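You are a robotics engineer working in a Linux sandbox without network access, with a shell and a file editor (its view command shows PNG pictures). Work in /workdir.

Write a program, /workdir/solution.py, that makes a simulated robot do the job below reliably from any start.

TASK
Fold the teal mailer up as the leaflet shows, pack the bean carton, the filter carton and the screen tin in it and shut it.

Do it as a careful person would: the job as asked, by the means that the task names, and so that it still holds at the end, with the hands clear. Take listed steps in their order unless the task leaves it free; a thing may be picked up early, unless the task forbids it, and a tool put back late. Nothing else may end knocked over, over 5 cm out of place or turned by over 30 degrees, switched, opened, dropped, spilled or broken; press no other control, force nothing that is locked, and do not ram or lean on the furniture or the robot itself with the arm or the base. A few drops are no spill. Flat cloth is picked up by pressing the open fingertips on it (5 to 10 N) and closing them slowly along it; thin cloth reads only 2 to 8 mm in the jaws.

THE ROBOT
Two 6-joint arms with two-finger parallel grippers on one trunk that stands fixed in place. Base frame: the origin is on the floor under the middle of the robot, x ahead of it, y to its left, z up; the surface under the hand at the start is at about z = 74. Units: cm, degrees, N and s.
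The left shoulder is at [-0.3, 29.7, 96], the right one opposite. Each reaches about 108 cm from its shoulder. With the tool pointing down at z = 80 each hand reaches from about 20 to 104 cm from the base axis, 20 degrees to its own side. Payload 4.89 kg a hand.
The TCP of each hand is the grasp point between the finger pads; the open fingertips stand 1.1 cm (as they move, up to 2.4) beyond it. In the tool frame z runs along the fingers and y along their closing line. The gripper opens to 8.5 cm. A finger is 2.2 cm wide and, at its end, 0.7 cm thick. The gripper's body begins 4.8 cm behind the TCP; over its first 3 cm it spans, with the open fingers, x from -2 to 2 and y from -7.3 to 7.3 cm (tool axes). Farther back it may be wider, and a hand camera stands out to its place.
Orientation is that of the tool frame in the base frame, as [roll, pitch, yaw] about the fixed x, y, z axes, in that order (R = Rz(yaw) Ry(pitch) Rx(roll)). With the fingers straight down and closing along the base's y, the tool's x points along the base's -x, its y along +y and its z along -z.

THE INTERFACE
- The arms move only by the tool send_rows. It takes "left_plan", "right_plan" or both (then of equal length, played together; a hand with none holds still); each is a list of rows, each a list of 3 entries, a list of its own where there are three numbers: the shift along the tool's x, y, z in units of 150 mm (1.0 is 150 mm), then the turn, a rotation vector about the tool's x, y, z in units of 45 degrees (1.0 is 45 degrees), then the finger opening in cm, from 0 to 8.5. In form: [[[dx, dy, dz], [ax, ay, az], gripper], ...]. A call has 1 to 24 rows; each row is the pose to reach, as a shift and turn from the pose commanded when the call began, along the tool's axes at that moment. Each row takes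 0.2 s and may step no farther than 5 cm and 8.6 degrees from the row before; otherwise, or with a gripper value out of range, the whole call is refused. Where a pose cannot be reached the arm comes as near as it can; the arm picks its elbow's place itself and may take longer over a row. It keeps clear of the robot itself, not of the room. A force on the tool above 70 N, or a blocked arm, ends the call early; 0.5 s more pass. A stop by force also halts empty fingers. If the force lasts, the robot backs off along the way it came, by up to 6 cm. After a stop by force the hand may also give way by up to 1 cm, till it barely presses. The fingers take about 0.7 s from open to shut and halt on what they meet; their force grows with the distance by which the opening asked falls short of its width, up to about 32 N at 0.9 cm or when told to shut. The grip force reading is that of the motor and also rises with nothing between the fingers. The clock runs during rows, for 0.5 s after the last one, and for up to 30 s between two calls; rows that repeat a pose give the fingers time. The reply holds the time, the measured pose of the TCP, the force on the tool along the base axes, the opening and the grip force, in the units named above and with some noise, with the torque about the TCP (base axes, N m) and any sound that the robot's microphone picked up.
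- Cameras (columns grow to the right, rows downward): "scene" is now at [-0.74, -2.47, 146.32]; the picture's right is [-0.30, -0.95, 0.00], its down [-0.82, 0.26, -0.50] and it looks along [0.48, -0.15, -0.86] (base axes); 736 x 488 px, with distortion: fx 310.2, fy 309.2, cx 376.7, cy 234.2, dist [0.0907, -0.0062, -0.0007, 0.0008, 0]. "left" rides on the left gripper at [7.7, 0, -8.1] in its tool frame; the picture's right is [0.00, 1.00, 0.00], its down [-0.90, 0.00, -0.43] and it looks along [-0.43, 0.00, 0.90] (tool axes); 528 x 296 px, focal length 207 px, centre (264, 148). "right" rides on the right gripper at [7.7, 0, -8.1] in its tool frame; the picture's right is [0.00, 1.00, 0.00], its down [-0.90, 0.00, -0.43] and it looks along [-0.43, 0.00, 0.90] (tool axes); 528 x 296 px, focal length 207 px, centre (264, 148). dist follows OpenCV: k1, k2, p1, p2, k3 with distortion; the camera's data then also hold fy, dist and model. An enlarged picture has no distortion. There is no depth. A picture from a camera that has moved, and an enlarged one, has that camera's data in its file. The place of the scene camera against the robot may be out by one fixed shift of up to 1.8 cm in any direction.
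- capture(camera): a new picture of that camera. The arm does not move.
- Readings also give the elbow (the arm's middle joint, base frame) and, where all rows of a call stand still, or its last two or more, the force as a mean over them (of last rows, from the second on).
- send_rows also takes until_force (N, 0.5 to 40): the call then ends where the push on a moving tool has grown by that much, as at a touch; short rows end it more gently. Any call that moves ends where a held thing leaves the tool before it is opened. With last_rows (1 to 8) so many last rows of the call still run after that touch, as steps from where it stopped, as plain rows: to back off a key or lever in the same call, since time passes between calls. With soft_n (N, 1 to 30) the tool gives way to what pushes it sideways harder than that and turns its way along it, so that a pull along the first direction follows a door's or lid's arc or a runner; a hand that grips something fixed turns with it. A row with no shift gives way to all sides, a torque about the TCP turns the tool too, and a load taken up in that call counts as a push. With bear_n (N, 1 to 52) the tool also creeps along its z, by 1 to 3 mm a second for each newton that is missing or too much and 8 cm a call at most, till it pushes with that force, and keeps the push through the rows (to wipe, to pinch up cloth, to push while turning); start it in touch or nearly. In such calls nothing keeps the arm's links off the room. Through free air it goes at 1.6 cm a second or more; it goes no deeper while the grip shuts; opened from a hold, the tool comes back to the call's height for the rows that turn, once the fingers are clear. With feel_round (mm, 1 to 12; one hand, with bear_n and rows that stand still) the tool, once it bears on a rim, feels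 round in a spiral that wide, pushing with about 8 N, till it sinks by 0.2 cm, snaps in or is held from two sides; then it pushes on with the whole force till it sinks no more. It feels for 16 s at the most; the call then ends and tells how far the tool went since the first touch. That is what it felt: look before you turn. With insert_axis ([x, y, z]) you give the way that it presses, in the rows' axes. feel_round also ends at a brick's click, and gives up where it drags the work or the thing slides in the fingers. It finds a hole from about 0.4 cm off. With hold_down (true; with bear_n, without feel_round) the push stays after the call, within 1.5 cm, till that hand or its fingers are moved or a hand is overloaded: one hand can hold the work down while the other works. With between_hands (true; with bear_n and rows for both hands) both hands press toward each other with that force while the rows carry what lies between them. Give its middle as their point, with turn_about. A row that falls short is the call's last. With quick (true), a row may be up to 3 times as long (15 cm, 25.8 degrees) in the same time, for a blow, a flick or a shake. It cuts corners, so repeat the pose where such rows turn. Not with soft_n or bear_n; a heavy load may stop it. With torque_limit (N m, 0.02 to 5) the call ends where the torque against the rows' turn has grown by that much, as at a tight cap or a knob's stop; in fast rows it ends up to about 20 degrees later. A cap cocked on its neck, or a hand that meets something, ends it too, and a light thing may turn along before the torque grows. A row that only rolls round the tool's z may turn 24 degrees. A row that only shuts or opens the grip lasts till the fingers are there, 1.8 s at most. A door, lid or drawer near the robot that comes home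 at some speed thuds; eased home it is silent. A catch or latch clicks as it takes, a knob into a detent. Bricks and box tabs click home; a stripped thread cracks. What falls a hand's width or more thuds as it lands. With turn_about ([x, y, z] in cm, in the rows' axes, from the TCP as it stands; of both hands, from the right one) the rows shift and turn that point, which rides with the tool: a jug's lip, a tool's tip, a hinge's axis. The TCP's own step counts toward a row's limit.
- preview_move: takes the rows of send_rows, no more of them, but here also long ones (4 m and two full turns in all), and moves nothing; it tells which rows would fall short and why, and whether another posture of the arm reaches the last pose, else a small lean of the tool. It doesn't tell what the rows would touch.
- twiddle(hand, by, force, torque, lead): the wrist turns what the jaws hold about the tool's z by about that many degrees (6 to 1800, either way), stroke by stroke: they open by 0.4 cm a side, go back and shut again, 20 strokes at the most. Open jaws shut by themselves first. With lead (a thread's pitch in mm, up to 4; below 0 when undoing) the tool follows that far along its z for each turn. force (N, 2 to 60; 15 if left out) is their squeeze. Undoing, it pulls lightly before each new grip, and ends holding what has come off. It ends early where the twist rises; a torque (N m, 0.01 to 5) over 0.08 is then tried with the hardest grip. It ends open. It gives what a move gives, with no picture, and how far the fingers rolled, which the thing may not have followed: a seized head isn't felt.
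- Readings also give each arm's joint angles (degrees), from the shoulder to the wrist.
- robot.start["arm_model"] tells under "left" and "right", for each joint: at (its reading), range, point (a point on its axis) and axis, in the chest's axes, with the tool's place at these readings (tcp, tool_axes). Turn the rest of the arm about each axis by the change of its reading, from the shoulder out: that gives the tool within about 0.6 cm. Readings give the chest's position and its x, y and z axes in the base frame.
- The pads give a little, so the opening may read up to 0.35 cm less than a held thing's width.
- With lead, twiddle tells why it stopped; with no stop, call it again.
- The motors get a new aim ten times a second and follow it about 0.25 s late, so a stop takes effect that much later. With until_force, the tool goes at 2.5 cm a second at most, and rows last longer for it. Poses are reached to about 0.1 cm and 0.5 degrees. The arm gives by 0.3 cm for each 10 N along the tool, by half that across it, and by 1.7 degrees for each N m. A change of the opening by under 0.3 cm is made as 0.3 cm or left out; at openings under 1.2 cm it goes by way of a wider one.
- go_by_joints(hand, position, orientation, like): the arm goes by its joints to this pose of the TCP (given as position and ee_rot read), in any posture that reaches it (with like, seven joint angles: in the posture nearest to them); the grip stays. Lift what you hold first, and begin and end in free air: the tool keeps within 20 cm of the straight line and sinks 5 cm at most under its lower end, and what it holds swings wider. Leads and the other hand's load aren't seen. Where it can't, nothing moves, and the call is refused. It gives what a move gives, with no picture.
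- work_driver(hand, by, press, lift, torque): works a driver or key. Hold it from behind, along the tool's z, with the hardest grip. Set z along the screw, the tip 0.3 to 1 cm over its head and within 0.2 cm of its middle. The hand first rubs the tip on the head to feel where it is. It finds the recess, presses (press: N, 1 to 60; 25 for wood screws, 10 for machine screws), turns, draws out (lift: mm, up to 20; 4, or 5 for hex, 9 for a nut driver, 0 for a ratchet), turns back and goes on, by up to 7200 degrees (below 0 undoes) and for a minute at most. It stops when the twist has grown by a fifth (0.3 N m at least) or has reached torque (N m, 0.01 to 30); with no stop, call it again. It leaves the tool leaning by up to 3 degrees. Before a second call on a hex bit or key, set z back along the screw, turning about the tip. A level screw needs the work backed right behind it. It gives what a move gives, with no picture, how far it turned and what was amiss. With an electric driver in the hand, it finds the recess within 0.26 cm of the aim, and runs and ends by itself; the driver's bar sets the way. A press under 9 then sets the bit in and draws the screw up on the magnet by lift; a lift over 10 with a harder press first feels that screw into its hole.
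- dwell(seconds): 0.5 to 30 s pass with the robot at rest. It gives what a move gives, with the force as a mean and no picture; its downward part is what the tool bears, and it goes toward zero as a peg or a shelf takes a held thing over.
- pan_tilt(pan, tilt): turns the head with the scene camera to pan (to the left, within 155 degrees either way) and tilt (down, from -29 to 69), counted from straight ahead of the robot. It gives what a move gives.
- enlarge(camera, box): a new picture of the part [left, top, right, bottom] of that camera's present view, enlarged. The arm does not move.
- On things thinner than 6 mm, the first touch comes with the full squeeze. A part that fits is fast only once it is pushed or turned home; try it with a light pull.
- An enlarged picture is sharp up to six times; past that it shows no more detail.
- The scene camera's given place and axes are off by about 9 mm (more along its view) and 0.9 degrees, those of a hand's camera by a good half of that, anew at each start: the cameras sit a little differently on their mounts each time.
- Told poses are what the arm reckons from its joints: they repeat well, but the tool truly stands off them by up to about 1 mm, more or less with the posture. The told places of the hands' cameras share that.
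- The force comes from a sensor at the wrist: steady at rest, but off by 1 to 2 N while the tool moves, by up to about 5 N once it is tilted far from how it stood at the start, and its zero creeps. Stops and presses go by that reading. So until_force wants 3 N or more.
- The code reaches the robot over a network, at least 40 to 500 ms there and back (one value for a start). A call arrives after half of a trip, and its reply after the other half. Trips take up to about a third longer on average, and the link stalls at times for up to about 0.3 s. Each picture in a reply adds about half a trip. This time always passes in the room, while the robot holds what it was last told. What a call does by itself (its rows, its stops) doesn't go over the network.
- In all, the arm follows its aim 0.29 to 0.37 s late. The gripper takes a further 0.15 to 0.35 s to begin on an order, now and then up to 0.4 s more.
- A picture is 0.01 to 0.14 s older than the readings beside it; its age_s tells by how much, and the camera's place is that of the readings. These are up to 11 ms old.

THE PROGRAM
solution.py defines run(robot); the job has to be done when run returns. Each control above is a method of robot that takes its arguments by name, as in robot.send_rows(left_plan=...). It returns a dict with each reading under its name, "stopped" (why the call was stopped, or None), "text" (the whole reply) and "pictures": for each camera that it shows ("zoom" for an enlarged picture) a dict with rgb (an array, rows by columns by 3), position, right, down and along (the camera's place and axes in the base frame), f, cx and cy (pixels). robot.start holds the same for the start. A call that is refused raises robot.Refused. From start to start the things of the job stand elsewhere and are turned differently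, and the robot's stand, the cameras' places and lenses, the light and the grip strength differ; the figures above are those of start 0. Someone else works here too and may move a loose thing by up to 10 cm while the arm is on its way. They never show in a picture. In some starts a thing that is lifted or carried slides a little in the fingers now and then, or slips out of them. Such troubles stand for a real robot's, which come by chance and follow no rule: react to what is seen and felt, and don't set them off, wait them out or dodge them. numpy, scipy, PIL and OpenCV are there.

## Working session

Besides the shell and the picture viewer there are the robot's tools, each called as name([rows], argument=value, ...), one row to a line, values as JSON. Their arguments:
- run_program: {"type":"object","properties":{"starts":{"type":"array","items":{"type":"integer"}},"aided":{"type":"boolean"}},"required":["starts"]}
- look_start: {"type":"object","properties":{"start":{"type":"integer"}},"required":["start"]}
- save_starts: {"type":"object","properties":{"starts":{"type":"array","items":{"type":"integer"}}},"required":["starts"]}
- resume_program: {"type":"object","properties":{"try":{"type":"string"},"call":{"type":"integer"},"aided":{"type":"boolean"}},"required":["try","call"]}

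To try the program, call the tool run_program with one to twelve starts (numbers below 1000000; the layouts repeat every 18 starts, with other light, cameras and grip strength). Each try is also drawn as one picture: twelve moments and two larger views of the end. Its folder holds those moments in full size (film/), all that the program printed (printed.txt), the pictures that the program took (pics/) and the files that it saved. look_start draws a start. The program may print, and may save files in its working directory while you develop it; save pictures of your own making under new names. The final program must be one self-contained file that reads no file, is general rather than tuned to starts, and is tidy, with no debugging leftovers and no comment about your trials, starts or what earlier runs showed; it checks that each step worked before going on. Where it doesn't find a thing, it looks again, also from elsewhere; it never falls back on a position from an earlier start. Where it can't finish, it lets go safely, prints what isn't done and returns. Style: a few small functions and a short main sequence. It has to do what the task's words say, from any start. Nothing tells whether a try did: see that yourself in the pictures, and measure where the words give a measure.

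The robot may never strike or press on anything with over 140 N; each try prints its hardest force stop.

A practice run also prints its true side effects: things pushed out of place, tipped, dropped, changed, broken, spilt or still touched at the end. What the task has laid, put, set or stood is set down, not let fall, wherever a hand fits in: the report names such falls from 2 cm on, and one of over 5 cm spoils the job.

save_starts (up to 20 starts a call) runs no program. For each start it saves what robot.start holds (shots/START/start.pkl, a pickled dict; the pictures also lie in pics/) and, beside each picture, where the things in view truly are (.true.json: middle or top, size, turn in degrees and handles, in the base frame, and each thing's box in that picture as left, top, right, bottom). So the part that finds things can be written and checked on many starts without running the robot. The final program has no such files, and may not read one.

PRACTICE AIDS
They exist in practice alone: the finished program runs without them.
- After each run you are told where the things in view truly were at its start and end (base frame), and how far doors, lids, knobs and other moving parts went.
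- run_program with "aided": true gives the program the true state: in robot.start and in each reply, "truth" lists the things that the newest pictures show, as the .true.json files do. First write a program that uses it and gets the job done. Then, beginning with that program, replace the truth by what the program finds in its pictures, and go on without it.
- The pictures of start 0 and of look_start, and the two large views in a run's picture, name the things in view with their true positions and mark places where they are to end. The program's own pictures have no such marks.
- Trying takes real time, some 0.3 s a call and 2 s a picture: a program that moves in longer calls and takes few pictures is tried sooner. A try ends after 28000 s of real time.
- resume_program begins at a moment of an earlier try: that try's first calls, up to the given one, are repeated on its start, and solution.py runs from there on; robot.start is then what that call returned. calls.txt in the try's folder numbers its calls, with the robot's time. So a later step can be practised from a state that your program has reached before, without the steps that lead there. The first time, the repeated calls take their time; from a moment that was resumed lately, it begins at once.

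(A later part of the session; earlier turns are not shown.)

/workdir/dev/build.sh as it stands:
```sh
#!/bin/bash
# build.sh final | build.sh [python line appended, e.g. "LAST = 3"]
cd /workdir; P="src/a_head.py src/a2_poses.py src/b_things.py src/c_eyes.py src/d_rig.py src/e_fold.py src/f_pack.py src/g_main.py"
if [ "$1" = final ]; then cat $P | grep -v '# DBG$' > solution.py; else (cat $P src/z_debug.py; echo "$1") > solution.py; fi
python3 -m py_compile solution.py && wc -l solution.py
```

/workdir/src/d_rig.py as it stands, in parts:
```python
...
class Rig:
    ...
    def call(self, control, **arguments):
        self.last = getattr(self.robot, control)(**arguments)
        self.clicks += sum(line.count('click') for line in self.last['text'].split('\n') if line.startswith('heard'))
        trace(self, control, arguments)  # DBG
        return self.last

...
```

```bash
cd /workdir; cat src/f_pack.py src/g_main.py src/z_debug.py; cat dev/mock.py
```

```text
# ---------------------------------------------------------------- packing

STACK = vec(0.6, 0, 0.3)
CARRY = 9.5


def find_item(rig, item, guess, span):
    views = [rig.zoom(guess, span + 6), rig.look('right')]
    place, seen = refine(views, item.shape, search(views, item.shape, guess, span, item.half_turn, 15), passes=(1.0, 0.7, 0.5))
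    note(rig, f'{item.name} {place} seen {seen:.0f}', item.name)  # DBG
    return place if seen > 14 else None


def look_for(rig, item):
    """Look over the table to the right of the mailer, from several places if need be."""
    for x, y in ((0, -26), (14, -26), (-8, -36), (10, -40)):
        rig.go('right', tips_at((x, y, 26), DOWN, 8.5))
        place = find_item(rig, item, np.r_[placed((4, -26, 0), rig.place), rig.place[3]], 32)
        if place is not None:
            return place
    raise Missed(f'the {item.name} is not in sight')


def grasp_of(rig, item, place):
    """Fingers across the item's width, with the hand turned as little as may be."""
    yaw = (place[3] - rig.place[3] + 90) % 180 - 90 if item.half_turn else 0
    pose = tips_at(place[:3] + 0.3 * Z, turn(Z, rig.place[3] + yaw) @ DOWN, item.width)
    return opened(rig.from_base(pose), item.width + 1.4)


def pick_up(rig, item):
    place = look_for(rig, item)
    for _ in range(4):
        rig.go('right', moved(grasp_of(rig, item, place), 9 * Z))
        earlier, place = place, find_item(rig, item, place, 13)
        need(place is not None, f'the {item.name} is out of sight')
        if np.linalg.norm((place - earlier)[:2]) < 2:
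            break
    grasp = grasp_of(rig, item, place)
    rig.go('right', moved(grasp, 6 * Z), moved(grasp, 2.4 * Z))
    need(not rig.go('right', grasp, until_force=8), f'the fingers met something at the {item.name}')
    need(abs(rig.grip('right', item.width - 1) - item.width) < 0.6, f'the fingers missed the {item.name}')


def over_stack(item, height, x=STACK[0]):
    return opened(tips_at((x, 0, height + 0.3), DOWN, item.width), item.width - 1)


def seat_in_hand(rig, item):
    """How far the held item sits from where it was grasped."""
    need(rig.gap('right') > item.width - 0.6, f'the {item.name} slipped out of the fingers')
    expected = np.r_[rig.told['right'].at - (tip_reach(item.width) + 0.3) * Z, rig.place[3]]
    views = [rig.look('right')]
    place, seen = refine(views, item.shape, search(views, item.shape, expected, 3, 0, 1), slack=(2, 0.3, 0.5, 2), passes=(1.0, 0.6, 0.4))
    note(rig, f'in hand {turn(Z, -rig.place[3]) @ (place - expected)[:3]} {place[3] - expected[3]:.1f} seen {seen:.0f}', item.name)  # DBG
    return turn(Z, -rig.place[3]) @ (place - expected)[:3] if seen > 8 else np.zeros(3)


def pack(rig, item):
    """Lay the item on the stack in the middle of the mailer, clear of the wings and the tuck flap."""
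    height = STACK[2] + sum(below.height for below in ITEMS[:ITEMS.index(item)])
    rig.play({hand: [watching(hand)] for hand in SIDE})
    find_mailer(rig)
    pick_up(rig, item)
    lifted = moved(rig.now('right'), CARRY * Z)
    rig.go('right', lifted)
    rig.go('right', moved(over_stack(item, CARRY, -4), -20 * Y), over_stack(item, CARRY, -4))
    off = seat_in_hand(rig, item)
    rig.go('right', *[moved(over_stack(item, z), -off[0] * X) for z in (CARRY, 8.6)])
    rig.go('right', moved(over_stack(item, height - 0.8), -off[0] * X), until_force=4)
    need(rig.now('right').at[2] < over_stack(item, height + 1.5).at[2], f'the {item.name} did not go down into the mailer')
    need(rig.gap('right') > item.width - 0.6, f'the {item.name} slipped out of the fingers')
    rig.grip('right', item.width + 1.2)
    rig.go('right', opened(over_stack(item, CARRY - 1), item.width + 1.2), opened(over_stack(item, CARRY, -4), item.width + 1.2))
    goal = np.r_[placed((STACK[0], 0, height), rig.place), rig.place[3]]
    place = find_item(rig, item, goal, 4)
    rig.go('right', opened(moved(over_stack(item, CARRY + 3, -4), -16 * Y), 8.5))
    need(place is not None, f'the {item.name} is not on the stack')


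# ---------------------------------------------------------------- shutting

def astride_lid(angle, gap, bite=9.4, off=0.0):
    """Open fingers astride the lid's corner, the rear one on the lid's outside, that far from its hinge."""
    point = vec(5.9, 2.0, 7.45) + bite * vec(-sin(angle), 0, cos(angle)) + 0.15 * vec(cos(angle), 0, sin(angle))
    axes = lean(X, max(0, -angle), Y)
    return tips_at(point + (off - gap / 2) * np.cross(axes[:, 2], Y), axes, gap)


def tuck_held(angle, tuck):
    """As astride_lid, with the front finger bending the tuck flap in to that angle."""
    return astride_lid(angle, 3.87 * (sin(angle) + cos(angle) * np.tan(np.radians(180 - angle - tuck))) + 0.4, 7.6)


def bear_down(rig, hand, force):
    rig.shift(hand, -2 * Z, until_force=4)
    for _ in range(4):
        short = force - rig.force(hand)[2]
        if short > 3:
            rig.shift(hand, -min(0.5, short / 30) * Z)


def shut_lid(rig):
    pin = tips_at((0, -9.95, 7.6), lean(-Y, 30, -Y), 8.0, dx=-0.5)
    come_over(rig, 'right', pin)
    rig.go('right', moved(pin, vec(0, -2, 5)), moved(pin, Z))
    bear_down(rig, 'right', 20)
    first = astride_lid(-28, 8.5, off=1.0)
    rig.go('left', backed(first, 11), first)
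    rig.go('left', *[astride_lid(angle, 8.5) for angle in (-24, -15, -5, 5, 15, 25, 35, 42, 48)])
    rig.go('left', astride_lid(48, 7), *[astride_lid(48, 6, bite) for bite in (9.4, 8.5, 7.6)])
    rig.go('left', tuck_held(48, 100), tuck_held(49, 113), tuck_held(50, 126))
    rig.shift('left', 0)
    for angle, tuck in ((56, 126), (62, 126), (68, 122)):
        rig.go('left', tuck_held(angle, tuck))
    rig.go('left', astride_lid(70, 5.5, 7.6), astride_lid(73, 7, 7.6))
    rig.go('left', astride_lid(80, 7, 7.6), astride_lid(86, 7, 7.6), until_force=15)
    bear_down(rig, 'left', 12)
    rig.wait(5)
    rig.shift('left', 9 * Z)
    rig.shift('right', vec(0, -4, 8))
    rig.play({hand: [moved(watching(hand, 16), 4 * SIDE[hand] * Y)] for hand in SIDE})
    rig.wait(3)
    find_mailer(rig)


# ---------------------------------------------------------------- the job

def attempt(rig, step, *arguments):
    """Do a step; where it misses, stand clear and do it again."""
    for tries_left in (2, 1, 0):
        note(rig, f'== {step.__name__} {arguments and getattr(arguments[0], "name", arguments[0])}', True)  # DBG
        try:
            return step(rig, *arguments)
        except Missed as why:
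            note(rig, f'MISSED {why}', True)  # DBG
            if not tries_left:
                raise
            print(f'{why}: trying again')
            stand_clear(rig)


def run(robot):
    rig = Rig(robot)
    steps = [(survey,), (fold_front,), (fold_back,), (slide_into_reach,), (fold_ears, 'left'), (fold_ears, 'right'),
             (fold_right_side,), (fold_left_side,), (fold_tuck,), (fold_wing, 'left'), (fold_wing, 'right'),
             *[(pack, item) for item in ITEMS], (shut_lid,)]
    steps = resume(rig, steps)  # DBG
    try:
        for step in steps:
            attempt(rig, *step)
    except (Missed, robot.Refused) as why:
        print(f'The mailer is not packed and shut: {why}')
        stand_clear(rig)
    note(rig, 'END', True)  # DBG


# ---- development only
import json, sys
np.set_printoptions(precision=2, suppress=True, linewidth=250)
LOG = open('log.txt', 'w'); COUNT = [0]; KNOWN = {}
FIRST, LAST, STATE = 0, 99, None
def truth_of(r):
    t = r.get('truth', []); t = t['things'] if isinstance(t, dict) else t
    return {th['name']: th for th in t}
def angles(r):
    t = truth_of(r); m = t.get('teal mailer', {})
    return ' '.join(f"{''.join(w[0] for w in n.split()[2:])}={th['now']:.0f}" for n, th in sorted(t.items()) if 'now' in th and 'mailer' in n and abs(th['now']) > 1.5) + (f" @{m['centre']} {m['yaw'] + 90:.0f} t{m.get('tilt')}" if m else '')
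def trace(rig, control, arguments):
    COUNT[0] += 1; r = rig.last; f = sys._getframe(2)
    while f.f_code.co_name in ('play', 'go', 'shift', 'grip', 'wait', 'look', 'zoom', '<listcomp>'): f = f.f_back
    out = f"{COUNT[0]} t{r['time']:.0f} {f.f_code.co_name}:{f.f_lineno}"
    for h in SIDE:
        if h + '_plan' in arguments:
            p = rig.from_base(rig.measured(h, 0)); out += f" {h[0]} {p.at + p.axes[:, 2] * tip_reach(min(8.5, max(0, rig.gap(h))))} F{np.round(rig.force(h), 1)} g{rig.gap(h)}"
    if control != 'send_rows': out += f" {control} {arguments.get('camera', '')}"
    extra = [l[:150] for l in r['text'].split('\n') if not l.startswith(('left', 'right', 'chest', 'head', 'time')) and 'as was asked' not in l and control in ('send_rows', 'dwell') and l.strip()]
    print(out, 'TOUCH' if r['stopped'] and 'as was asked' in r['stopped'] else '', '|', angles(r), *(['!!', extra] if extra else []), file=LOG, flush=True)
def note(rig, text, more=None):
    if isinstance(more, str) and more in truth_of(rig.last): th = truth_of(rig.last)[more]; text += f" true {th['centre']} {th['yaw']} t{th.get('tilt')}"
    print('#', COUNT[0], text, '|', angles(rig.last), file=LOG, flush=True)
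    if text.startswith('=='): print('STATE', json.dumps(dict(call=COUNT[0], place=rig.place.tolist(), gaps={h: rig.told[h].gap for h in SIDE}, mounts={k: v.round(3).tolist() for k, v in rig.mounts.items()}, gains={k: v.round(3).tolist() for k, v in rig.gains.items()}, shape=[k for k, v in globals().items() if v is rig.shape][0])), file=LOG, flush=True)
def resume(rig, steps):
    if STATE:
        COUNT[0] = STATE['call']; rig.place = vec(*STATE['place']); rig.shape = globals()[STATE['shape']]
        rig.mounts = {k: vec(*v) for k, v in STATE['mounts'].items()}; rig.gains = {k: vec(*v) for k, v in STATE['gains'].items()}
        rig.told = {h: opened(rig.told[h], STATE['gaps'][h]) for h in SIDE}; rig.scene = rig.look('scene')
    return steps[FIRST:LAST]
import sys,pickle,json,numpy as np,importlib.util
sys.path.insert(0,'/workdir/dev')
import geo
from scipy.spatial.transform import Rotation as Rot
np.set_printoptions(precision=1,suppress=True,linewidth=220)
IDX=geo.IDX; AM=geo.AM
def rod(ax,a):
    K=np.array([[0,-ax[2],ax[1]],[ax[2],0,-ax[0]],[-ax[1],ax[0],0]]); return np.eye(3)+np.sin(a)*K+(1-np.cos(a))*K@K
PRE={h:[(np.array(AM[h]['point'][j]),geo.unit(AM[h]['axis'][j]),AM[h]['at'][j]) for j in IDX] for h in AM}
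def fk(h,q):
    R=np.eye(3); t=np.array([0,0,96.]); pts=[]; axs=[]
    for (p,ax,at),a in zip(PRE[h],q):
        pts.append(R@p+t); axs.append(R@ax); Q=rod(ax,np.radians(a-at)); t=R@(p-Q@p)+t; R=R@Q
    return R@AM[h]['tcp']+t,R@np.array(AM[h]['tool_axes']).T,np.array(pts),np.array(axs)
def ik(h,p,R,q):
    q=q.copy()
    for _ in range(25):
        c,C,pts,axs=fk(h,q); M=R@C.T; e=np.r_[(p-c)/30,np.array([M[2,1]-M[1,2],M[0,2]-M[2,0],M[1,0]-M[0,1]])/2]; n=np.linalg.norm(e)
        if n<2e-3: break
        J=np.vstack([np.cross(axs,c-pts).T/30,axs.T]); q+=np.degrees(np.linalg.solve(J.T@J+1e-4*np.eye(6),J.T@e*min(1,.2/n)))
    return q,n<1e-2,pts,axs
def seg(a,b,r): n=int(np.linalg.norm(b-a)/3)+2; return np.c_[np.linspace(a,b,n),np.full(n,r)]
NAME={5.0:'fore',4.6:'w1',4.41:'w2',4.4:'w3',6.0:'upper'}
def arm(h,p,R,pts,axs):
    z=R[:,2]; W=p-24.2*z; u=geo.unit(W-pts[4]); v=geo.unit(pts[4]-pts[3]) if np.linalg.norm(pts[4]-pts[3])>1 else axs[3]
    return np.vstack([seg(pts[2],pts[3],5.0),seg(pts[3]-3*v,pts[4],4.6),seg(pts[4]-2.5*u,W,4.41),seg(W-2.5*z,p-11*z,4.4),seg(pts[1],pts[2],6.0)])
def gcloud(p,R,gap):
    g=round(gap*2)/2
    if g not in _g: _g[g]=np.vstack([geo.fill(c,1.2) for n,c in geo.gripper(g).items() if n!='base'])
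    return _g[g]@R.T+p
_g={}
def truth(n):
    seen={}
    for m in (n,n+18):
        for c in ('scene','left','right'):
            for th in json.load(open(f'/workdir/shots/{m}/pics/000_{c}.true.json'))['things']: seen[th['name']]=th
    return seen
LEAF={1:81,3:87.5,5:91,6:77.5,8:83,9:81,10:84,11:91,12:82.5,14:83.5}
class Mock:
    class Refused(Exception): pass
    def __init__(s,n,place=None):
        st=pickle.load(open(f'/workdir/shots/{n}/start.pkl','rb')); s.t=truth(n); s.n=n
        m=s.t['teal mailer']; s.place=np.array([*m['centre'][:2],74,m['yaw']+90.]) if place is None else place
        l=s.t.get('mailer leaflet'); s.leaf=l['centre'][0]-9.65 if l else LEAF[n]; s.leafy=l['centre'][1] if l else s.place[1]+3
        s.q={h:np.array(st[h+'_joint angles'])[IDX] for h in AM}; s.pose={h:fk(h,s.q[h])[:2] for h in AM}; s.gap={h:8.5 for h in AM}
        s.time=0; s.f={h:np.zeros(3) for h in AM}; s.bad={}; s.body={}; s.trail=[]; s.calls=0; s.gone=set()
        g=s.t['brew glass']['centre']; s.obst=[(g[0],g[1],2.6,83.2),(g[0],g[1]-9.2,2.9,84.4),(g[0]-10,g[1],2.9,81.8),(g[0]-20,g[1],3.0,76.5),(g[0]-10,g[1]-9.6,2.8,76),(g[0]-20,g[1]-9.6,2.8,76),(g[0],g[1]+1,3.6,77.4)]
        for h in AM: s.body[h]=arm(h,*fk(h,s.q[h]))
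        s.start=s.reply()
    def reply(s,stopped=None):
        r=dict(stopped=stopped,text='heard: click, click' if s.where()[0]=='lock_strip' and s.where()[2]=='c' else '',time=s.time)
        for h in AM: r.update({h+'_position':s.pose[h][0],h+'_ee_rot':Rot.from_matrix(s.pose[h][1]).as_euler('xyz',degrees=True),h+'_finger_gap':s.gap[h],h+'_wrist_force':s.f[h]})
        return r
    def where(s):
        f=sys._getframe(1); names=[]
        while f:
            if f.f_code.co_filename.endswith('solution.py') and f.f_code.co_name not in('call','play','go','shift','grip','wait','run','attempt','<listcomp>'): names.append((f.f_code.co_name,f.f_lineno))
            f=f.f_back
        if not names: return ('','','')
        return names[0][0],'>'.join(f'{a}:{b}' for a,b in names[::-1][:1]+names[:1][:len(names)>1]),'c' if '0.22' in SRC[names[0][1]-1] else ''
    def flag(s,what,v,w):
        k=(w,what); s.bad[k]=min(s.bad.get(k,99),v)
    def dwell(s,seconds): s.time+=seconds; return s.reply()
    def send_rows(s,left_plan=None,right_plan=None,**o):
        plans={h:p for h,p in (('left',left_plan),('right',right_plan)) if p}; base=dict(s.pose); w=s.where()[1]; s.calls+=1
        n=len(next(iter(plans.values()))); stop=None; name=s.where()[0]
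        touch='until_force' in o and name in('pin_floor','get_under','lean_on','bear_down','lock_strip')
        for i in range(n):
            for h,pl in plans.items():
                d,a,g=pl[i]; p,R=base[h]; d=np.array(d)*15*(0.45 if touch else 1); pp,RR=s.pose[h]
                s.pose[h]=(p+R@d,R@Rot.from_rotvec(np.array(a)*45,degrees=True).as_matrix()); s.gap[h]=g; p,R=s.pose[h]
                assert np.linalg.norm(p-pp)<5 and np.degrees(Rot.from_matrix(RR.T@R).magnitude())<8.6 and 0<=g<=8.5,(w,g)
                s.q[h],ok,pts,axs=ik(h,p,R,s.q[h]); rg=np.array([AM[h]['range'][j] for j in IDX]); mar=np.minimum(s.q[h]-rg[:,0],rg[:,1]-s.q[h])
                if not ok: s.flag(h[0]+' IK',0,w)
                elif mar.min()<4: s.flag(f'{h[0]} j{mar.argmin()}',mar.min(),w)
                rad=np.linalg.norm(pts[4][:2]-pts[0][:2]) ; wr=np.linalg.norm((p-24.2*R[:,2])[:2]-pts[0][:2])
                if abs(np.sin(np.radians(s.q[h][4])))<0.2: s.flag(h[0]+' wrist-sing',0,w)
                A=s.body[h]=arm(h,p,R,pts,axs); G=gcloud(p,R,g); C=np.vstack([A,np.c_[G,0*G[:,0]]])
                u=np.clip(((C[:,0]-s.leaf)*.485+(C[:,2]-74)*.875),0,30.3); dl=np.sqrt((C[:,0]-s.leaf-.485*u)**2+(C[:,2]-74-.875*u)**2+np.maximum(np.abs(C[:,1]-s.leafy)-21,0)**2)-C[:,3]
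                if dl.min()<2: s.flag(h[0]+' leaflet',dl.min(),w)
                if (A[:,2]-A[:,3]).min()<77: s.flag(h[0]+' table',(A[:,2]-A[:,3]).min()-74,w)
                ob=s.obst+([] if 'pack' in w or 'shut' in w else [(*s.t[k]['centre'][:2],3.3,75.9) for k in('bean carton','filter carton','screen tin')])
                for j,(x,y,r,top) in enumerate(ob):
                    dd=(np.hypot(np.maximum(np.hypot(C[:,0]-x,C[:,1]-y)-r,0),np.maximum(C[:,2]-top,0))-C[:,3]).min()
                    if dd<(2.5 if j<7 else 0.3): s.flag(f'{h[0]} {"glass" if j<7 else "item"}{j}',dd,w)
                s.trail.append((w,h,p.copy(),R.copy(),g,s.rig.place.copy()))
            a,b=s.body['left'],s.body['right']; dd=(np.linalg.norm(a[:,None,:3]-b[None,:,:3],axis=-1)-a[:,None,3]-b[None,:,3]); ia,ib=np.unravel_index(dd.argmin(),dd.shape)
            if dd.min()<2.5: s.flag(f'arms {NAME[a[ia,3]]}-{NAME[b[ib,3]]}',dd.min(),w)
            s.time+=0.2
        s.time+=0.8
        for h,pl in plans.items():
            if touch: stop=f'stopped in row {n}: as much as was asked'; s.f[h]=-geo.unit(s.pose[h][0]-base[h][0])*(8 if name=='lean_on' else 20 if name=='bear_down' else 0)
            elif name not in('lean_on','bear_down'): s.f[h]=np.zeros(3)
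        return s.reply(stop)
SRC=open('/workdir/solution.py').read().split('\n')
def play(n,place=None):
    spec=importlib.util.spec_from_file_location('sol','/workdir/solution.py'); S=importlib.util.module_from_spec(spec); spec.loader.exec_module(S)
    m=Mock(n,place); S.need=lambda *a:None
    class V:
        def project(s,p): return p,p
        def shows(s,c,p): return np.zeros(len(p))
    init=S.Rig.__init__
    def ini(r,robot): init(r,robot); m.rig=r
    S.Rig.__init__=ini; S.Rig.look=lambda r,c:V(); S.Rig.zoom=lambda r,*a:V()
    def refine(views,shape,place,**k):
        for it in S.ITEMS:
            if shape is it.shape and place[2]<74.1: return np.array([*m.t[it.name]['centre'][:2],74,m.t[it.name]['yaw']]),99
        return (m.place if shape is S.BLANK else place).copy(),999
    S.refine=refine; S.search=lambda v,sh,g,*a:g; V.axes=np.eye(3)
    S.run(m); return m
if __name__=='__main__':
    from multiprocessing import Pool
    def one(n):
        m=play(n); return n,m.place,m.rig.place,m.time,m.calls,m.bad
    res=Pool(2).map(one,[int(a) for a in sys.argv[1:]] or range(18)); tab={}
    for n,p,q,t,c,bad in res:
        for k,v in bad.items(): tab.setdefault(k,[]).append(f'{n}({v:.0f})' if 'IK' not in k[1] and 'sing' not in k[1] else str(n))
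    print('time',[round(r[3]) for r in res],'calls',res[0][4])
    for k,v in sorted(tab.items(),key=lambda kv:int(kv[0][0].split('>')[0].split(':')[1])): print(*k,':',*v)
```

```bash
cd /workdir; dev/build.sh "LAST = 4"; ls runs | tail -3
```

```text
944 solution.py
032_start14
033_start14
034_start14
```

run_program(starts=[14,4,12], aided=true)

```text
start 14: the program crashed; ended at 0 s after 1 calls; force stops 0; side effects: none; picture: runs/036_start14/film.png
truly, at the start (base frame, cm): teal mailer middle [45.3, 11.8, 74.1], turned -85.0 degrees; bean carton middle [70.0, -27.3, 74.9], turned 141.0 degrees; teal mailer inside top [45.7, 11.9, 74.3], turned -85.0 degrees; filter carton middle [58.4, -16.4, 74.8], turned 18.0 degrees; screen tin middle [48.2, -20.7, 74.8], turned 115.0 degrees; brew glass middle [65.1, -38.5, 79.0], turned -90.0 degrees; teal mailer left lid wing middle [63.1, 24.9, 74.1], turned to 0.0 degrees (shut 90.0, open 0.0); coffee flask middle [55.1, -38.6, 77.9], turned -90.0 degrees; water tank middle [65.1, -47.7, 79.6], turned -90.0 degrees; teal mailer left back ear middle [53.5, 24.8, 74.1], turned to 0.0 degrees (shut 90.0, open 0.0); teal mailer lid middle [64.1, 13.6, 74.1], turned to -0.0 degrees (shut 90.0, open 0.0); glass rack middle [65.1, -43.1, 75.7], turned -90.0 degrees; teal mailer tuck flap middle [73.1, 14.4, 74.1], turned to -0.0 degrees (shut 90.0, open 0.0); teal mailer back wall middle [54.8, 12.7, 74.1], turned to -0.0 degrees (shut 90.0, open 0.0); drip sieve middle [55.1, -48.1, 74.7], turned -90.0 degrees; flask funnel middle [45.1, -38.6, 74.8], turned -90.0 degrees
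truly, at the end (base frame, cm): teal mailer middle [45.3, 11.8, 74.1], turned -85.0 degrees; bean carton middle [70.0, -27.3, 74.9], turned 141.0 degrees; teal mailer inside top [45.7, 11.9, 74.3], turned -85.0 degrees; filter carton middle [58.4, -16.4, 74.8], turned 18.0 degrees; screen tin middle [48.2, -20.7, 74.8], turned 115.0 degrees; brew glass middle [65.1, -38.5, 79.0], turned -90.0 degrees; teal mailer left lid wing middle [63.1, 24.9, 74.1], turned to 0.0 degrees (shut 90.0, open 0.0); coffee flask middle [55.1, -38.6, 77.9], turned -90.0 degrees; water tank middle [65.1, -47.7, 79.6], turned -90.0 degrees; teal mailer left back ear middle [53.5, 24.8, 74.1], turned to 0.0 degrees (shut 90.0, open 0.0); teal mailer lid middle [64.1, 13.6, 74.1], turned to -0.0 degrees (shut 90.0, open 0.0); glass rack middle [65.1, -43.1, 75.7], turned -90.0 degrees; teal mailer tuck flap middle [73.1, 14.4, 74.1], turned to -0.0 degrees (shut 90.0, open 0.0); teal mailer back wall middle [54.8, 12.7, 74.1], turned to -0.0 degrees (shut 90.0, open 0.0); drip sieve middle [55.1, -48.1, 74.7], turned -90.0 degrees; flask funnel middle [45.1, -38.6, 74.8], turned -90.0 degrees
truly, parts that move: teal mailer left lid wing turns from 90 (shut) to 0 (open) degrees: 0 at the start, 0 to 0 on the way, 0 at the end; teal mailer left back ear turns from 90 (shut) to 0 (open) degrees: 0 at the start, 0 to 0 on the way, 0 at the end; teal mailer lid turns from 90 (shut) to 0 (open) degrees: -0 at the start, -0 to -0 on the way, -0 at the end; teal mailer tuck flap turns from 90 (shut) to 0 (open) degrees: -0 at the start, -0 to -0 on the way, -0 at the end; teal mailer back wall turns from 90 (shut) to 0 (open) degrees: -0 at the start, -0 to -0 on the way, -0 at the end
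Traceback (most recent call last):
  File "solution.py", line 906, in run
    attempt(rig, *step)
    ~~~~~~~^^^^^^^^^^^^
  File "solution.py", line 889, in attempt
    return step(rig, *arguments)
  File "solution.py", line 408, in survey
    rig.scene = rig.look('scene')
                ~~~~~~~~^^^^^^^^^
  File "solution.py", line 372, in look
    return self.view(camera, self.call('capture', camera=camera)['pictures'][camera])
                             ~~~~~~~~~^^^^^^^^^^^^^^^^^^^^^^^^^^
  File "solution.py", line 285, in call
    trace(self, control, arguments)  # DBG
    ~~~~~^^^^^^^^^^^^^^^^^^^^^^^^^^
  File "solution.py", line 927, in trace
    out = f"{COUNT[0]} t{r['time']:.0f} {f.f_code.co_name}:{f.f_lineno}"
                         ~^^^^^^^^
KeyError: 'time'

start 4: the program crashed; ended at 0 s after 1 calls; force stops 0; side effects: none; picture: runs/036_start4/film.png
truly, at the start (base frame, cm): teal mailer middle [34.3, 27.3, 74.1], turned -115.0 degrees; bean carton middle [40.9, -12.6, 74.9], turned -8.0 degrees; teal mailer inside top [34.7, 27.2, 74.3], turned -115.0 degrees; filter carton middle [58.6, 0.2, 74.8], turned 89.0 degrees; screen tin middle [45.8, -2.4, 74.8], turned -130.0 degrees; brew glass middle [50.1, -28.5, 79.0], turned -90.0 degrees; teal mailer tuck flap middle [59.7, 15.5, 74.1], turned to -0.0 degrees (shut 90.0, open 0.0); teal mailer right lid wing middle [46.7, 9.0, 74.1], turned to 0.0 degrees (shut 90.0, open 0.0); teal mailer left back ear middle [48.0, 34.4, 74.1], turned to 0.0 degrees (shut 90.0, open 0.0); mailer leaflet middle [77.7, 20.3, 87.3], turned -90.0 degrees; teal mailer left lid wing middle [56.3, 29.7, 74.1], turned to 0.0 degrees (shut 90.0, open 0.0); teal mailer left wall top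 middle [41.7, 43.2, 74.1], turned to 0.0 degrees (shut 90.0, open 0.0); teal mailer left outer wall middle [40.0, 39.6, 74.1], turned to -0.0 degrees (shut 90.0, open 0.0); teal mailer left inner wall middle [43.4, 46.7, 74.1], turned to 0.0 degrees (shut 90.0, open 0.0); glass rack middle [50.1, -33.1, 75.7], turned -90.0 degrees; teal mailer back wall middle [43.0, 23.3, 74.1], turned to -0.0 degrees (shut 90.0, open 0.0)
truly, at the end (base frame, cm): teal mailer middle [34.3, 27.3, 74.1], turned -115.0 degrees; bean carton middle [40.9, -12.6, 74.9], turned -8.0 degrees; teal mailer inside top [34.7, 27.2, 74.3], turned -115.0 degrees; filter carton middle [58.6, 0.2, 74.8], turned 89.0 degrees; screen tin middle [45.8, -2.4, 74.8], turned -130.0 degrees; brew glass middle [50.1, -28.5, 79.0], turned -90.0 degrees; teal mailer tuck flap middle [59.7, 15.5, 74.1], turned to -0.0 degrees (shut 90.0, open 0.0); teal mailer right lid wing middle [46.7, 9.0, 74.1], turned to 0.0 degrees (shut 90.0, open 0.0); teal mailer left back ear middle [48.0, 34.4, 74.1], turned to 0.0 degrees (shut 90.0, open 0.0); mailer leaflet middle [77.7, 20.3, 87.3], turned -90.0 degrees; teal mailer left lid wing middle [56.3, 29.7, 74.1], turned to 0.0 degrees (shut 90.0, open 0.0); teal mailer left wall top middle [41.7, 43.2, 74.1], turned to 0.0 degrees (shut 90.0, open 0.0); teal mailer left outer wall middle [40.0, 39.6, 74.1], turned to -0.0 degrees (shut 90.0, open 0.0); teal mailer left inner wall middle [43.4, 46.7, 74.1], turned to 0.0 degrees (shut 90.0, open 0.0); glass rack middle [50.1, -33.1, 75.7], turned -90.0 degrees; teal mailer back wall middle [43.0, 23.3, 74.1], turned to -0.0 degrees (shut 90.0, open 0.0)
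truly, parts that move: teal mailer tuck flap turns from 90 (shut) to 0 (open) degrees: -0 at the start, -0 to -0 on the way, -0 at the end; teal mailer right lid wing turns from 90 (shut) to 0 (open) degrees: 0 at the start, 0 to 0 on the way, 0 at the end; teal mailer left back ear turns from 90 (shut) to 0 (open) degrees: 0 at the start, 0 to 0 on the way, 0 at the end; teal mailer left lid wing turns from 90 (shut) to 0 (open) degrees: 0 at the start, 0 to 0 on the way, 0 at the end; teal mailer left wall top turns from 90 (shut) to 0 (open) degrees: 0 at the start, 0 to 0 on the way, 0 at the end; teal mailer left outer wall turns from 90 (shut) to 0 (open) degrees: -0 at the start, -0 to -0 on the way, -0 at the end; teal mailer left inner wall turns from 90 (shut) to 0 (open) degrees: 0 at the start, 0 to 0 on the way, 0 at the end; teal mailer back wall turns from 90 (shut) to 0 (open) degrees: -0 at the start, -0 to -0 on the way, -0 at the end
Traceback (most recent call last):
  File "solution.py", line 906, in run
    attempt(rig, *step)
    ~~~~~~~^^^^^^^^^^^^
  File "solution.py", line 889, in attempt
    return step(rig, *arguments)
  File "solution.py", line 408, in survey
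    rig.scene = rig.look('scene')
                ~~~~~~~~^^^^^^^^^
  File "solution.py", line 372, in look
    return self.view(camera, self.call('capture', camera=camera)['pictures'][camera])
                             ~~~~~~~~~^^^^^^^^^^^^^^^^^^^^^^^^^^
  File "solution.py", line 285, in call
    trace(self, control, arguments)  # DBG
    ~~~~~^^^^^^^^^^^^^^^^^^^^^^^^^^
  File "solution.py", line 927, in trace
    out = f"{COUNT[0]} t{r['time']:.0f} {f.f_code.co_name}:{f.f_lineno}"
                         ~^^^^^^^^
KeyError: 'time'

start 12: the program crashed; ended at 0 s after 1 calls; force stops 0; side effects: none; picture: runs/036_start12/film.png
truly, at the start (base frame, cm): teal mailer middle [52.1, 4.2, 74.1], turned -87.0 degrees; bean carton middle [39.0, -19.2, 74.9], turned -98.0 degrees; teal mailer inside top [52.5, 4.2, 74.3], turned -87.0 degrees; filter carton middle [69.1, -28.7, 74.8], turned -165.0 degrees; screen tin middle [54.0, -29.8, 74.8], turned -68.0 degrees; brew glass middle [65.1, -38.5, 79.0], turned -90.0 degrees; teal mailer back wall middle [61.6, 4.7, 74.1], turned to -0.0 degrees (shut 90.0, open 0.0); coffee flask middle [55.1, -38.6, 77.9], turned -90.0 degrees; water tank middle [65.1, -47.7, 79.6], turned -90.0 degrees; teal mailer left back ear middle [60.8, 16.8, 74.1], turned to 0.0 degrees (shut 90.0, open 0.0); teal mailer lid middle [71.0, 5.3, 74.1], turned to -0.0 degrees (shut 90.0, open 0.0); teal mailer left lid wing middle [70.3, 16.7, 74.1], turned to 0.0 degrees (shut 90.0, open 0.0); glass rack middle [65.1, -43.1, 75.7], turned -90.0 degrees; teal mailer left outer wall middle [51.3, 17.6, 74.1], turned to -0.0 degrees (shut 90.0, open 0.0); teal mailer right back ear middle [62.2, -7.4, 74.1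], turned to 0.0 degrees (shut 90.0, open 0.0); teal mailer right lid wing middle [71.7, -6.1, 74.1], turned to 0.0 degrees (shut 90.0, open 0.0)
truly, at the end (base frame, cm): teal mailer middle [52.1, 4.2, 74.1], turned -87.0 degrees; bean carton middle [39.0, -19.2, 74.9], turned -98.0 degrees; teal mailer inside top [52.5, 4.2, 74.3], turned -87.0 degrees; filter carton middle [69.1, -28.7, 74.8], turned -165.0 degrees; screen tin middle [54.0, -29.8, 74.8], turned -68.0 degrees; brew glass middle [65.1, -38.5, 79.0], turned -90.0 degrees; teal mailer back wall middle [61.6, 4.7, 74.1], turned to -0.0 degrees (shut 90.0, open 0.0); coffee flask middle [55.1, -38.6, 77.9], turned -90.0 degrees; water tank middle [65.1, -47.7, 79.6], turned -90.0 degrees; teal mailer left back ear middle [60.8, 16.8, 74.1], turned to 0.0 degrees (shut 90.0, open 0.0); teal mailer lid middle [71.0, 5.3, 74.1], turned to -0.0 degrees (shut 90.0, open 0.0); teal mailer left lid wing middle [70.3, 16.7, 74.1], turned to 0.0 degrees (shut 90.0, open 0.0); glass rack middle [65.1, -43.1, 75.7], turned -90.0 degrees; teal mailer left outer wall middle [51.3, 17.6, 74.1], turned to -0.0 degrees (shut 90.0, open 0.0); teal mailer right back ear middle [62.2, -7.4, 74.1], turned to 0.0 degrees (shut 90.0, open 0.0); teal mailer right lid wing middle [71.7, -6.1, 74.1], turned to 0.0 degrees (shut 90.0, open 0.0)
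truly, parts that move: teal mailer back wall turns from 90 (shut) to 0 (open) degrees: -0 at the start, -0 to -0 on the way, -0 at the end; teal mailer left back ear turns from 90 (shut) to 0 (open) degrees: 0 at the start, 0 to 0 on the way, 0 at the end; teal mailer lid turns from 90 (shut) to 0 (open) degrees: -0 at the start, -0 to -0 on the way, -0 at the end; teal mailer left lid wing turns from 90 (shut) to 0 (open) degrees: 0 at the start, 0 to 0 on the way, 0 at the end; teal mailer left outer wall turns from 90 (shut) to 0 (open) degrees: -0 at the start, -0 to -0 on the way, -0 at the end; teal mailer right back ear turns from 90 (shut) to 0 (open) degrees: 0 at the start, 0 to 0 on the way, 0 at the end; teal mailer right lid wing turns from 90 (shut) to 0 (open) degrees: 0 at the start, 0 to 0 on the way, 0 at the end
Traceback (most recent call last):
  File "solution.py", line 906, in run
    attempt(rig, *step)
    ~~~~~~~^^^^^^^^^^^^
  File "solution.py", line 889, in attempt
    return step(rig, *arguments)
  File "solution.py", line 408, in survey
    rig.scene = rig.look('scene')
                ~~~~~~~~^^^^^^^^^
  File "solution.py", line 372, in look
    return self.view(camera, self.call('capture', camera=camera)['pictures'][camera])
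                             ~~~~~~~~~^^^^^^^^^^^^^^^^^^^^^^^^^^
  File "solution.py", line 285, in call
    trace(self, control, arguments)  # DBG
    ~~~~~^^^^^^^^^^^^^^^^^^^^^^^^^^
  File "solution.py", line 927, in trace
    out = f"{COUNT[0]} t{r['time']:.0f} {f.f_code.co_name}:{f.f_lineno}"
                         ~^^^^^^^^
KeyError: 'time'
```

```bash
cd /workdir; python3 - <<'E'
import re
p='src/d_rig.py'; s=open(p).read()
s=s.replace("""        self.last = getattr(self.robot, control)(**arguments)
""","""        self.last = {**self.last, **getattr(self.robot, control)(**arguments)}
""")
open(p,'w').write(s)
E
dev/build.sh "LAST = 4"
```

```text
944 solution.py
```

run_program(starts=[14,4], aided=true)

```text
start 14: the program ran to its end; ended at 117 s after 54 calls; force stops 0; side effects: none; picture: runs/037_start14/film.png
truly, at the start (base frame, cm): teal mailer middle [45.3, 11.8, 74.1], turned -85.0 degrees; bean carton middle [70.0, -27.3, 74.9], turned 141.0 degrees; teal mailer inside top [45.7, 11.9, 74.3], turned -85.0 degrees; filter carton middle [58.4, -16.4, 74.8], turned 18.0 degrees; screen tin middle [48.2, -20.7, 74.8], turned 115.0 degrees; brew glass middle [65.1, -38.5, 79.0], turned -90.0 degrees; teal mailer left lid wing middle [63.1, 24.9, 74.1], turned to 0.0 degrees (shut 90.0, open 0.0); coffee flask middle [55.1, -38.6, 77.9], turned -90.0 degrees; water tank middle [65.1, -47.7, 79.6], turned -90.0 degrees; teal mailer left back ear middle [53.5, 24.8, 74.1], turned to 0.0 degrees (shut 90.0, open 0.0); teal mailer lid middle [64.1, 13.6, 74.1], turned to -0.0 degrees (shut 90.0, open 0.0); glass rack middle [65.1, -43.1, 75.7], turned -90.0 degrees; teal mailer tuck flap middle [73.1, 14.4, 74.1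], turned to -0.0 degrees (shut 90.0, open 0.0); teal mailer back wall middle [54.8, 12.7, 74.1], turned to -0.0 degrees (shut 90.0, open 0.0); drip sieve middle [55.1, -48.1, 74.7], turned -90.0 degrees; flask funnel middle [45.1, -38.6, 74.8], turned -90.0 degrees
truly, at the end (base frame, cm): teal mailer middle [44.8, 11.3, 74.1], turned -85.0 degrees; bean carton middle [70.0, -27.3, 74.9], turned 141.0 degrees; teal mailer inside top [45.2, 11.4, 74.3], turned -85.0 degrees; filter carton middle [58.4, -16.4, 74.8], turned 18.0 degrees; screen tin middle [48.2, -20.7, 74.8], turned 115.0 degrees; teal mailer front wall middle [38.6, 10.8, 77.8], turned to 85.7 degrees (shut 90.0, open 0.0); teal mailer back wall middle [51.7, 11.9, 77.7], turned to 73.0 degrees (shut 90.0, open 0.0); teal mailer lid middle [57.1, 12.3, 84.9], turned to -32.2 degrees (shut 90.0, open 0.0); teal mailer left front ear middle [37.1, 22.8, 77.6], turned to -11.7 degrees (shut 90.0, open 0.0); teal mailer right front ear middle [39.1, -1.3, 77.6], turned to -11.7 degrees (shut 90.0, open 0.0); teal mailer left lid wing middle [56.2, 23.7, 84.9], turned to 1.3 degrees (shut 90.0, open 0.0); teal mailer left back ear middle [50.7, 24.0, 77.5], turned to -0.9 degrees (shut 90.0, open 0.0); teal mailer right lid wing middle [58.1, 0.9, 84.9], turned to -0.0 degrees (shut 90.0, open 0.0); teal mailer right back ear middle [52.7, -0.2, 77.5], turned to -0.9 degrees (shut 90.0, open 0.0); teal mailer left outer wall middle [43.7, 24.8, 74.2], turned to 0.1 degrees (shut 90.0, open 0.0); teal mailer right outer wall middle [45.9, -2.1, 74.2], turned to 0.2 degrees (shut 90.0, open 0.0)
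truly, parts that move: teal mailer left lid wing turns from 90 (shut) to 0 (open) degrees: 0 at the start, -0.1 to 7.3 on the way, 1.3 at the end; teal mailer left back ear turns from 90 (shut) to 0 (open) degrees: 0 at the start, -7.7 to 0 on the way, -0.9 at the end; teal mailer lid turns from 90 (shut) to 0 (open) degrees: -0 at the start, -65.7 to 15.7 on the way, -32.2 at the end; teal mailer tuck flap turns from 90 (shut) to 0 (open) degrees: -0 at the start, -0 to -0 on the way, 0 at the end; teal mailer back wall turns from 90 (shut) to 0 (open) degrees: -0 at the start, -0 to 138.8 on the way, 73 at the end; teal mailer left wall top turns from 90 (shut) to 0 (open) degrees: 0 at the start, -0.1 to 0 on the way, -0.1 at the end; teal mailer right wall top turns from 90 (shut) to 0 (open) degrees: 0 at the start, -0.1 to 0 on the way, -0.1 at the end; teal mailer right outer wall turns from 90 (shut) to 0 (open) degrees: -0 at the start, -0 to 0.3 on the way, 0.2 at the end

start 4: the program ran to its end; ended at 114 s after 71 calls; force stops 0; side effects: none; picture: runs/037_start4/film.png
truly, at the start (base frame, cm): teal mailer middle [34.3, 27.3, 74.1], turned -115.0 degrees; bean carton middle [40.9, -12.6, 74.9], turned -8.0 degrees; teal mailer inside top [34.7, 27.2, 74.3], turned -115.0 degrees; filter carton middle [58.6, 0.2, 74.8], turned 89.0 degrees; screen tin middle [45.8, -2.4, 74.8], turned -130.0 degrees; brew glass middle [50.1, -28.5, 79.0], turned -90.0 degrees; teal mailer tuck flap middle [59.7, 15.5, 74.1], turned to -0.0 degrees (shut 90.0, open 0.0); teal mailer right lid wing middle [46.7, 9.0, 74.1], turned to 0.0 degrees (shut 90.0, open 0.0); teal mailer left back ear middle [48.0, 34.4, 74.1], turned to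 0.0 degrees (shut 90.0, open 0.0); mailer leaflet middle [77.7, 20.3, 87.3], turned -90.0 degrees; teal mailer left lid wing middle [56.3, 29.7, 74.1], turned to 0.0 degrees (shut 90.0, open 0.0); teal mailer left wall top middle [41.7, 43.2, 74.1], turned to 0.0 degrees (shut 90.0, open 0.0); teal mailer left outer wall middle [40.0, 39.6, 74.1], turned to -0.0 degrees (shut 90.0, open 0.0); teal mailer left inner wall middle [43.4, 46.7, 74.1], turned to 0.0 degrees (shut 90.0, open 0.0); glass rack middle [50.1, -33.1, 75.7], turned -90.0 degrees; teal mailer back wall middle [43.0, 23.3, 74.1], turned to -0.0 degrees (shut 90.0, open 0.0)
truly, at the end (base frame, cm): teal mailer middle [34.2, 27.4, 74.1], turned -115.0 degrees; bean carton middle [40.9, -12.6, 74.9], turned -8.0 degrees; teal mailer inside top [34.6, 27.2, 74.3], turned -115.0 degrees; filter carton middle [58.6, 0.2, 74.8], turned 89.0 degrees; screen tin middle [45.8, -2.4, 74.8], turned -130.0 degrees; teal mailer back wall middle [42.9, 23.4, 74.2], turned to 0.0 degrees (shut 90.0, open 0.0); teal mailer right front ear middle [20.6, 20.3, 74.2], turned to 0.0 degrees (shut 90.0, open 0.0); teal mailer front wall middle [25.6, 31.4, 74.2], turned to 0.0 degrees (shut 90.0, open 0.0); teal mailer left back ear middle [47.9, 34.4, 74.2], turned to 0.0 degrees (shut 90.0, open 0.0); teal mailer right outer wall middle [28.5, 15.1, 74.2], turned to 0.0 degrees (shut 90.0, open 0.0); teal mailer left outer wall middle [39.9, 39.6, 74.2], turned to 0.0 degrees (shut 90.0, open 0.0); teal mailer lid middle [51.4, 19.4, 74.2], turned to -0.0 degrees (shut 90.0, open 0.0); teal mailer right wall top middle [26.9, 11.5, 74.2], turned to -0.0 degrees (shut 90.0, open 0.0); teal mailer left lid wing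 middle [56.2, 29.8, 74.2], turned to 0.0 degrees (shut 90.0, open 0.0); teal mailer right back ear middle [37.6, 12.4, 74.2], turned to 0.0 degrees (shut 90.0, open 0.0); teal mailer left wall top middle [41.6, 43.3, 74.2], turned to -0.0 degrees (shut 90.0, open 0.0)
truly, parts that move: teal mailer tuck flap turns from 90 (shut) to 0 (open) degrees: -0 at the start, -0 to -0 on the way, -0 at the end; teal mailer right lid wing turns from 90 (shut) to 0 (open) degrees: 0 at the start, 0 to 0 on the way, 0 at the end; teal mailer left back ear turns from 90 (shut) to 0 (open) degrees: 0 at the start, 0 to 0 on the way, 0 at the end; teal mailer left lid wing turns from 90 (shut) to 0 (open) degrees: 0 at the start, 0 to 0 on the way, 0 at the end; teal mailer left wall top turns from 90 (shut) to 0 (open) degrees: 0 at the start, 0 to 0 on the way, -0 at the end; teal mailer left outer wall turns from 90 (shut) to 0 (open) degrees: -0 at the start, -0 to -0 on the way, 0 at the end; teal mailer left inner wall turns from 90 (shut) to 0 (open) degrees: 0 at the start, 0 to 0 on the way, -0 at the end; teal mailer back wall turns from 90 (shut) to 0 (open) degrees: -0 at the start, -0 to -0 on the way, 0 at the end
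the front wall did not come up: trying again
the front wall did not come up: trying again
The mailer is not packed and shut: the front wall did not come up
```

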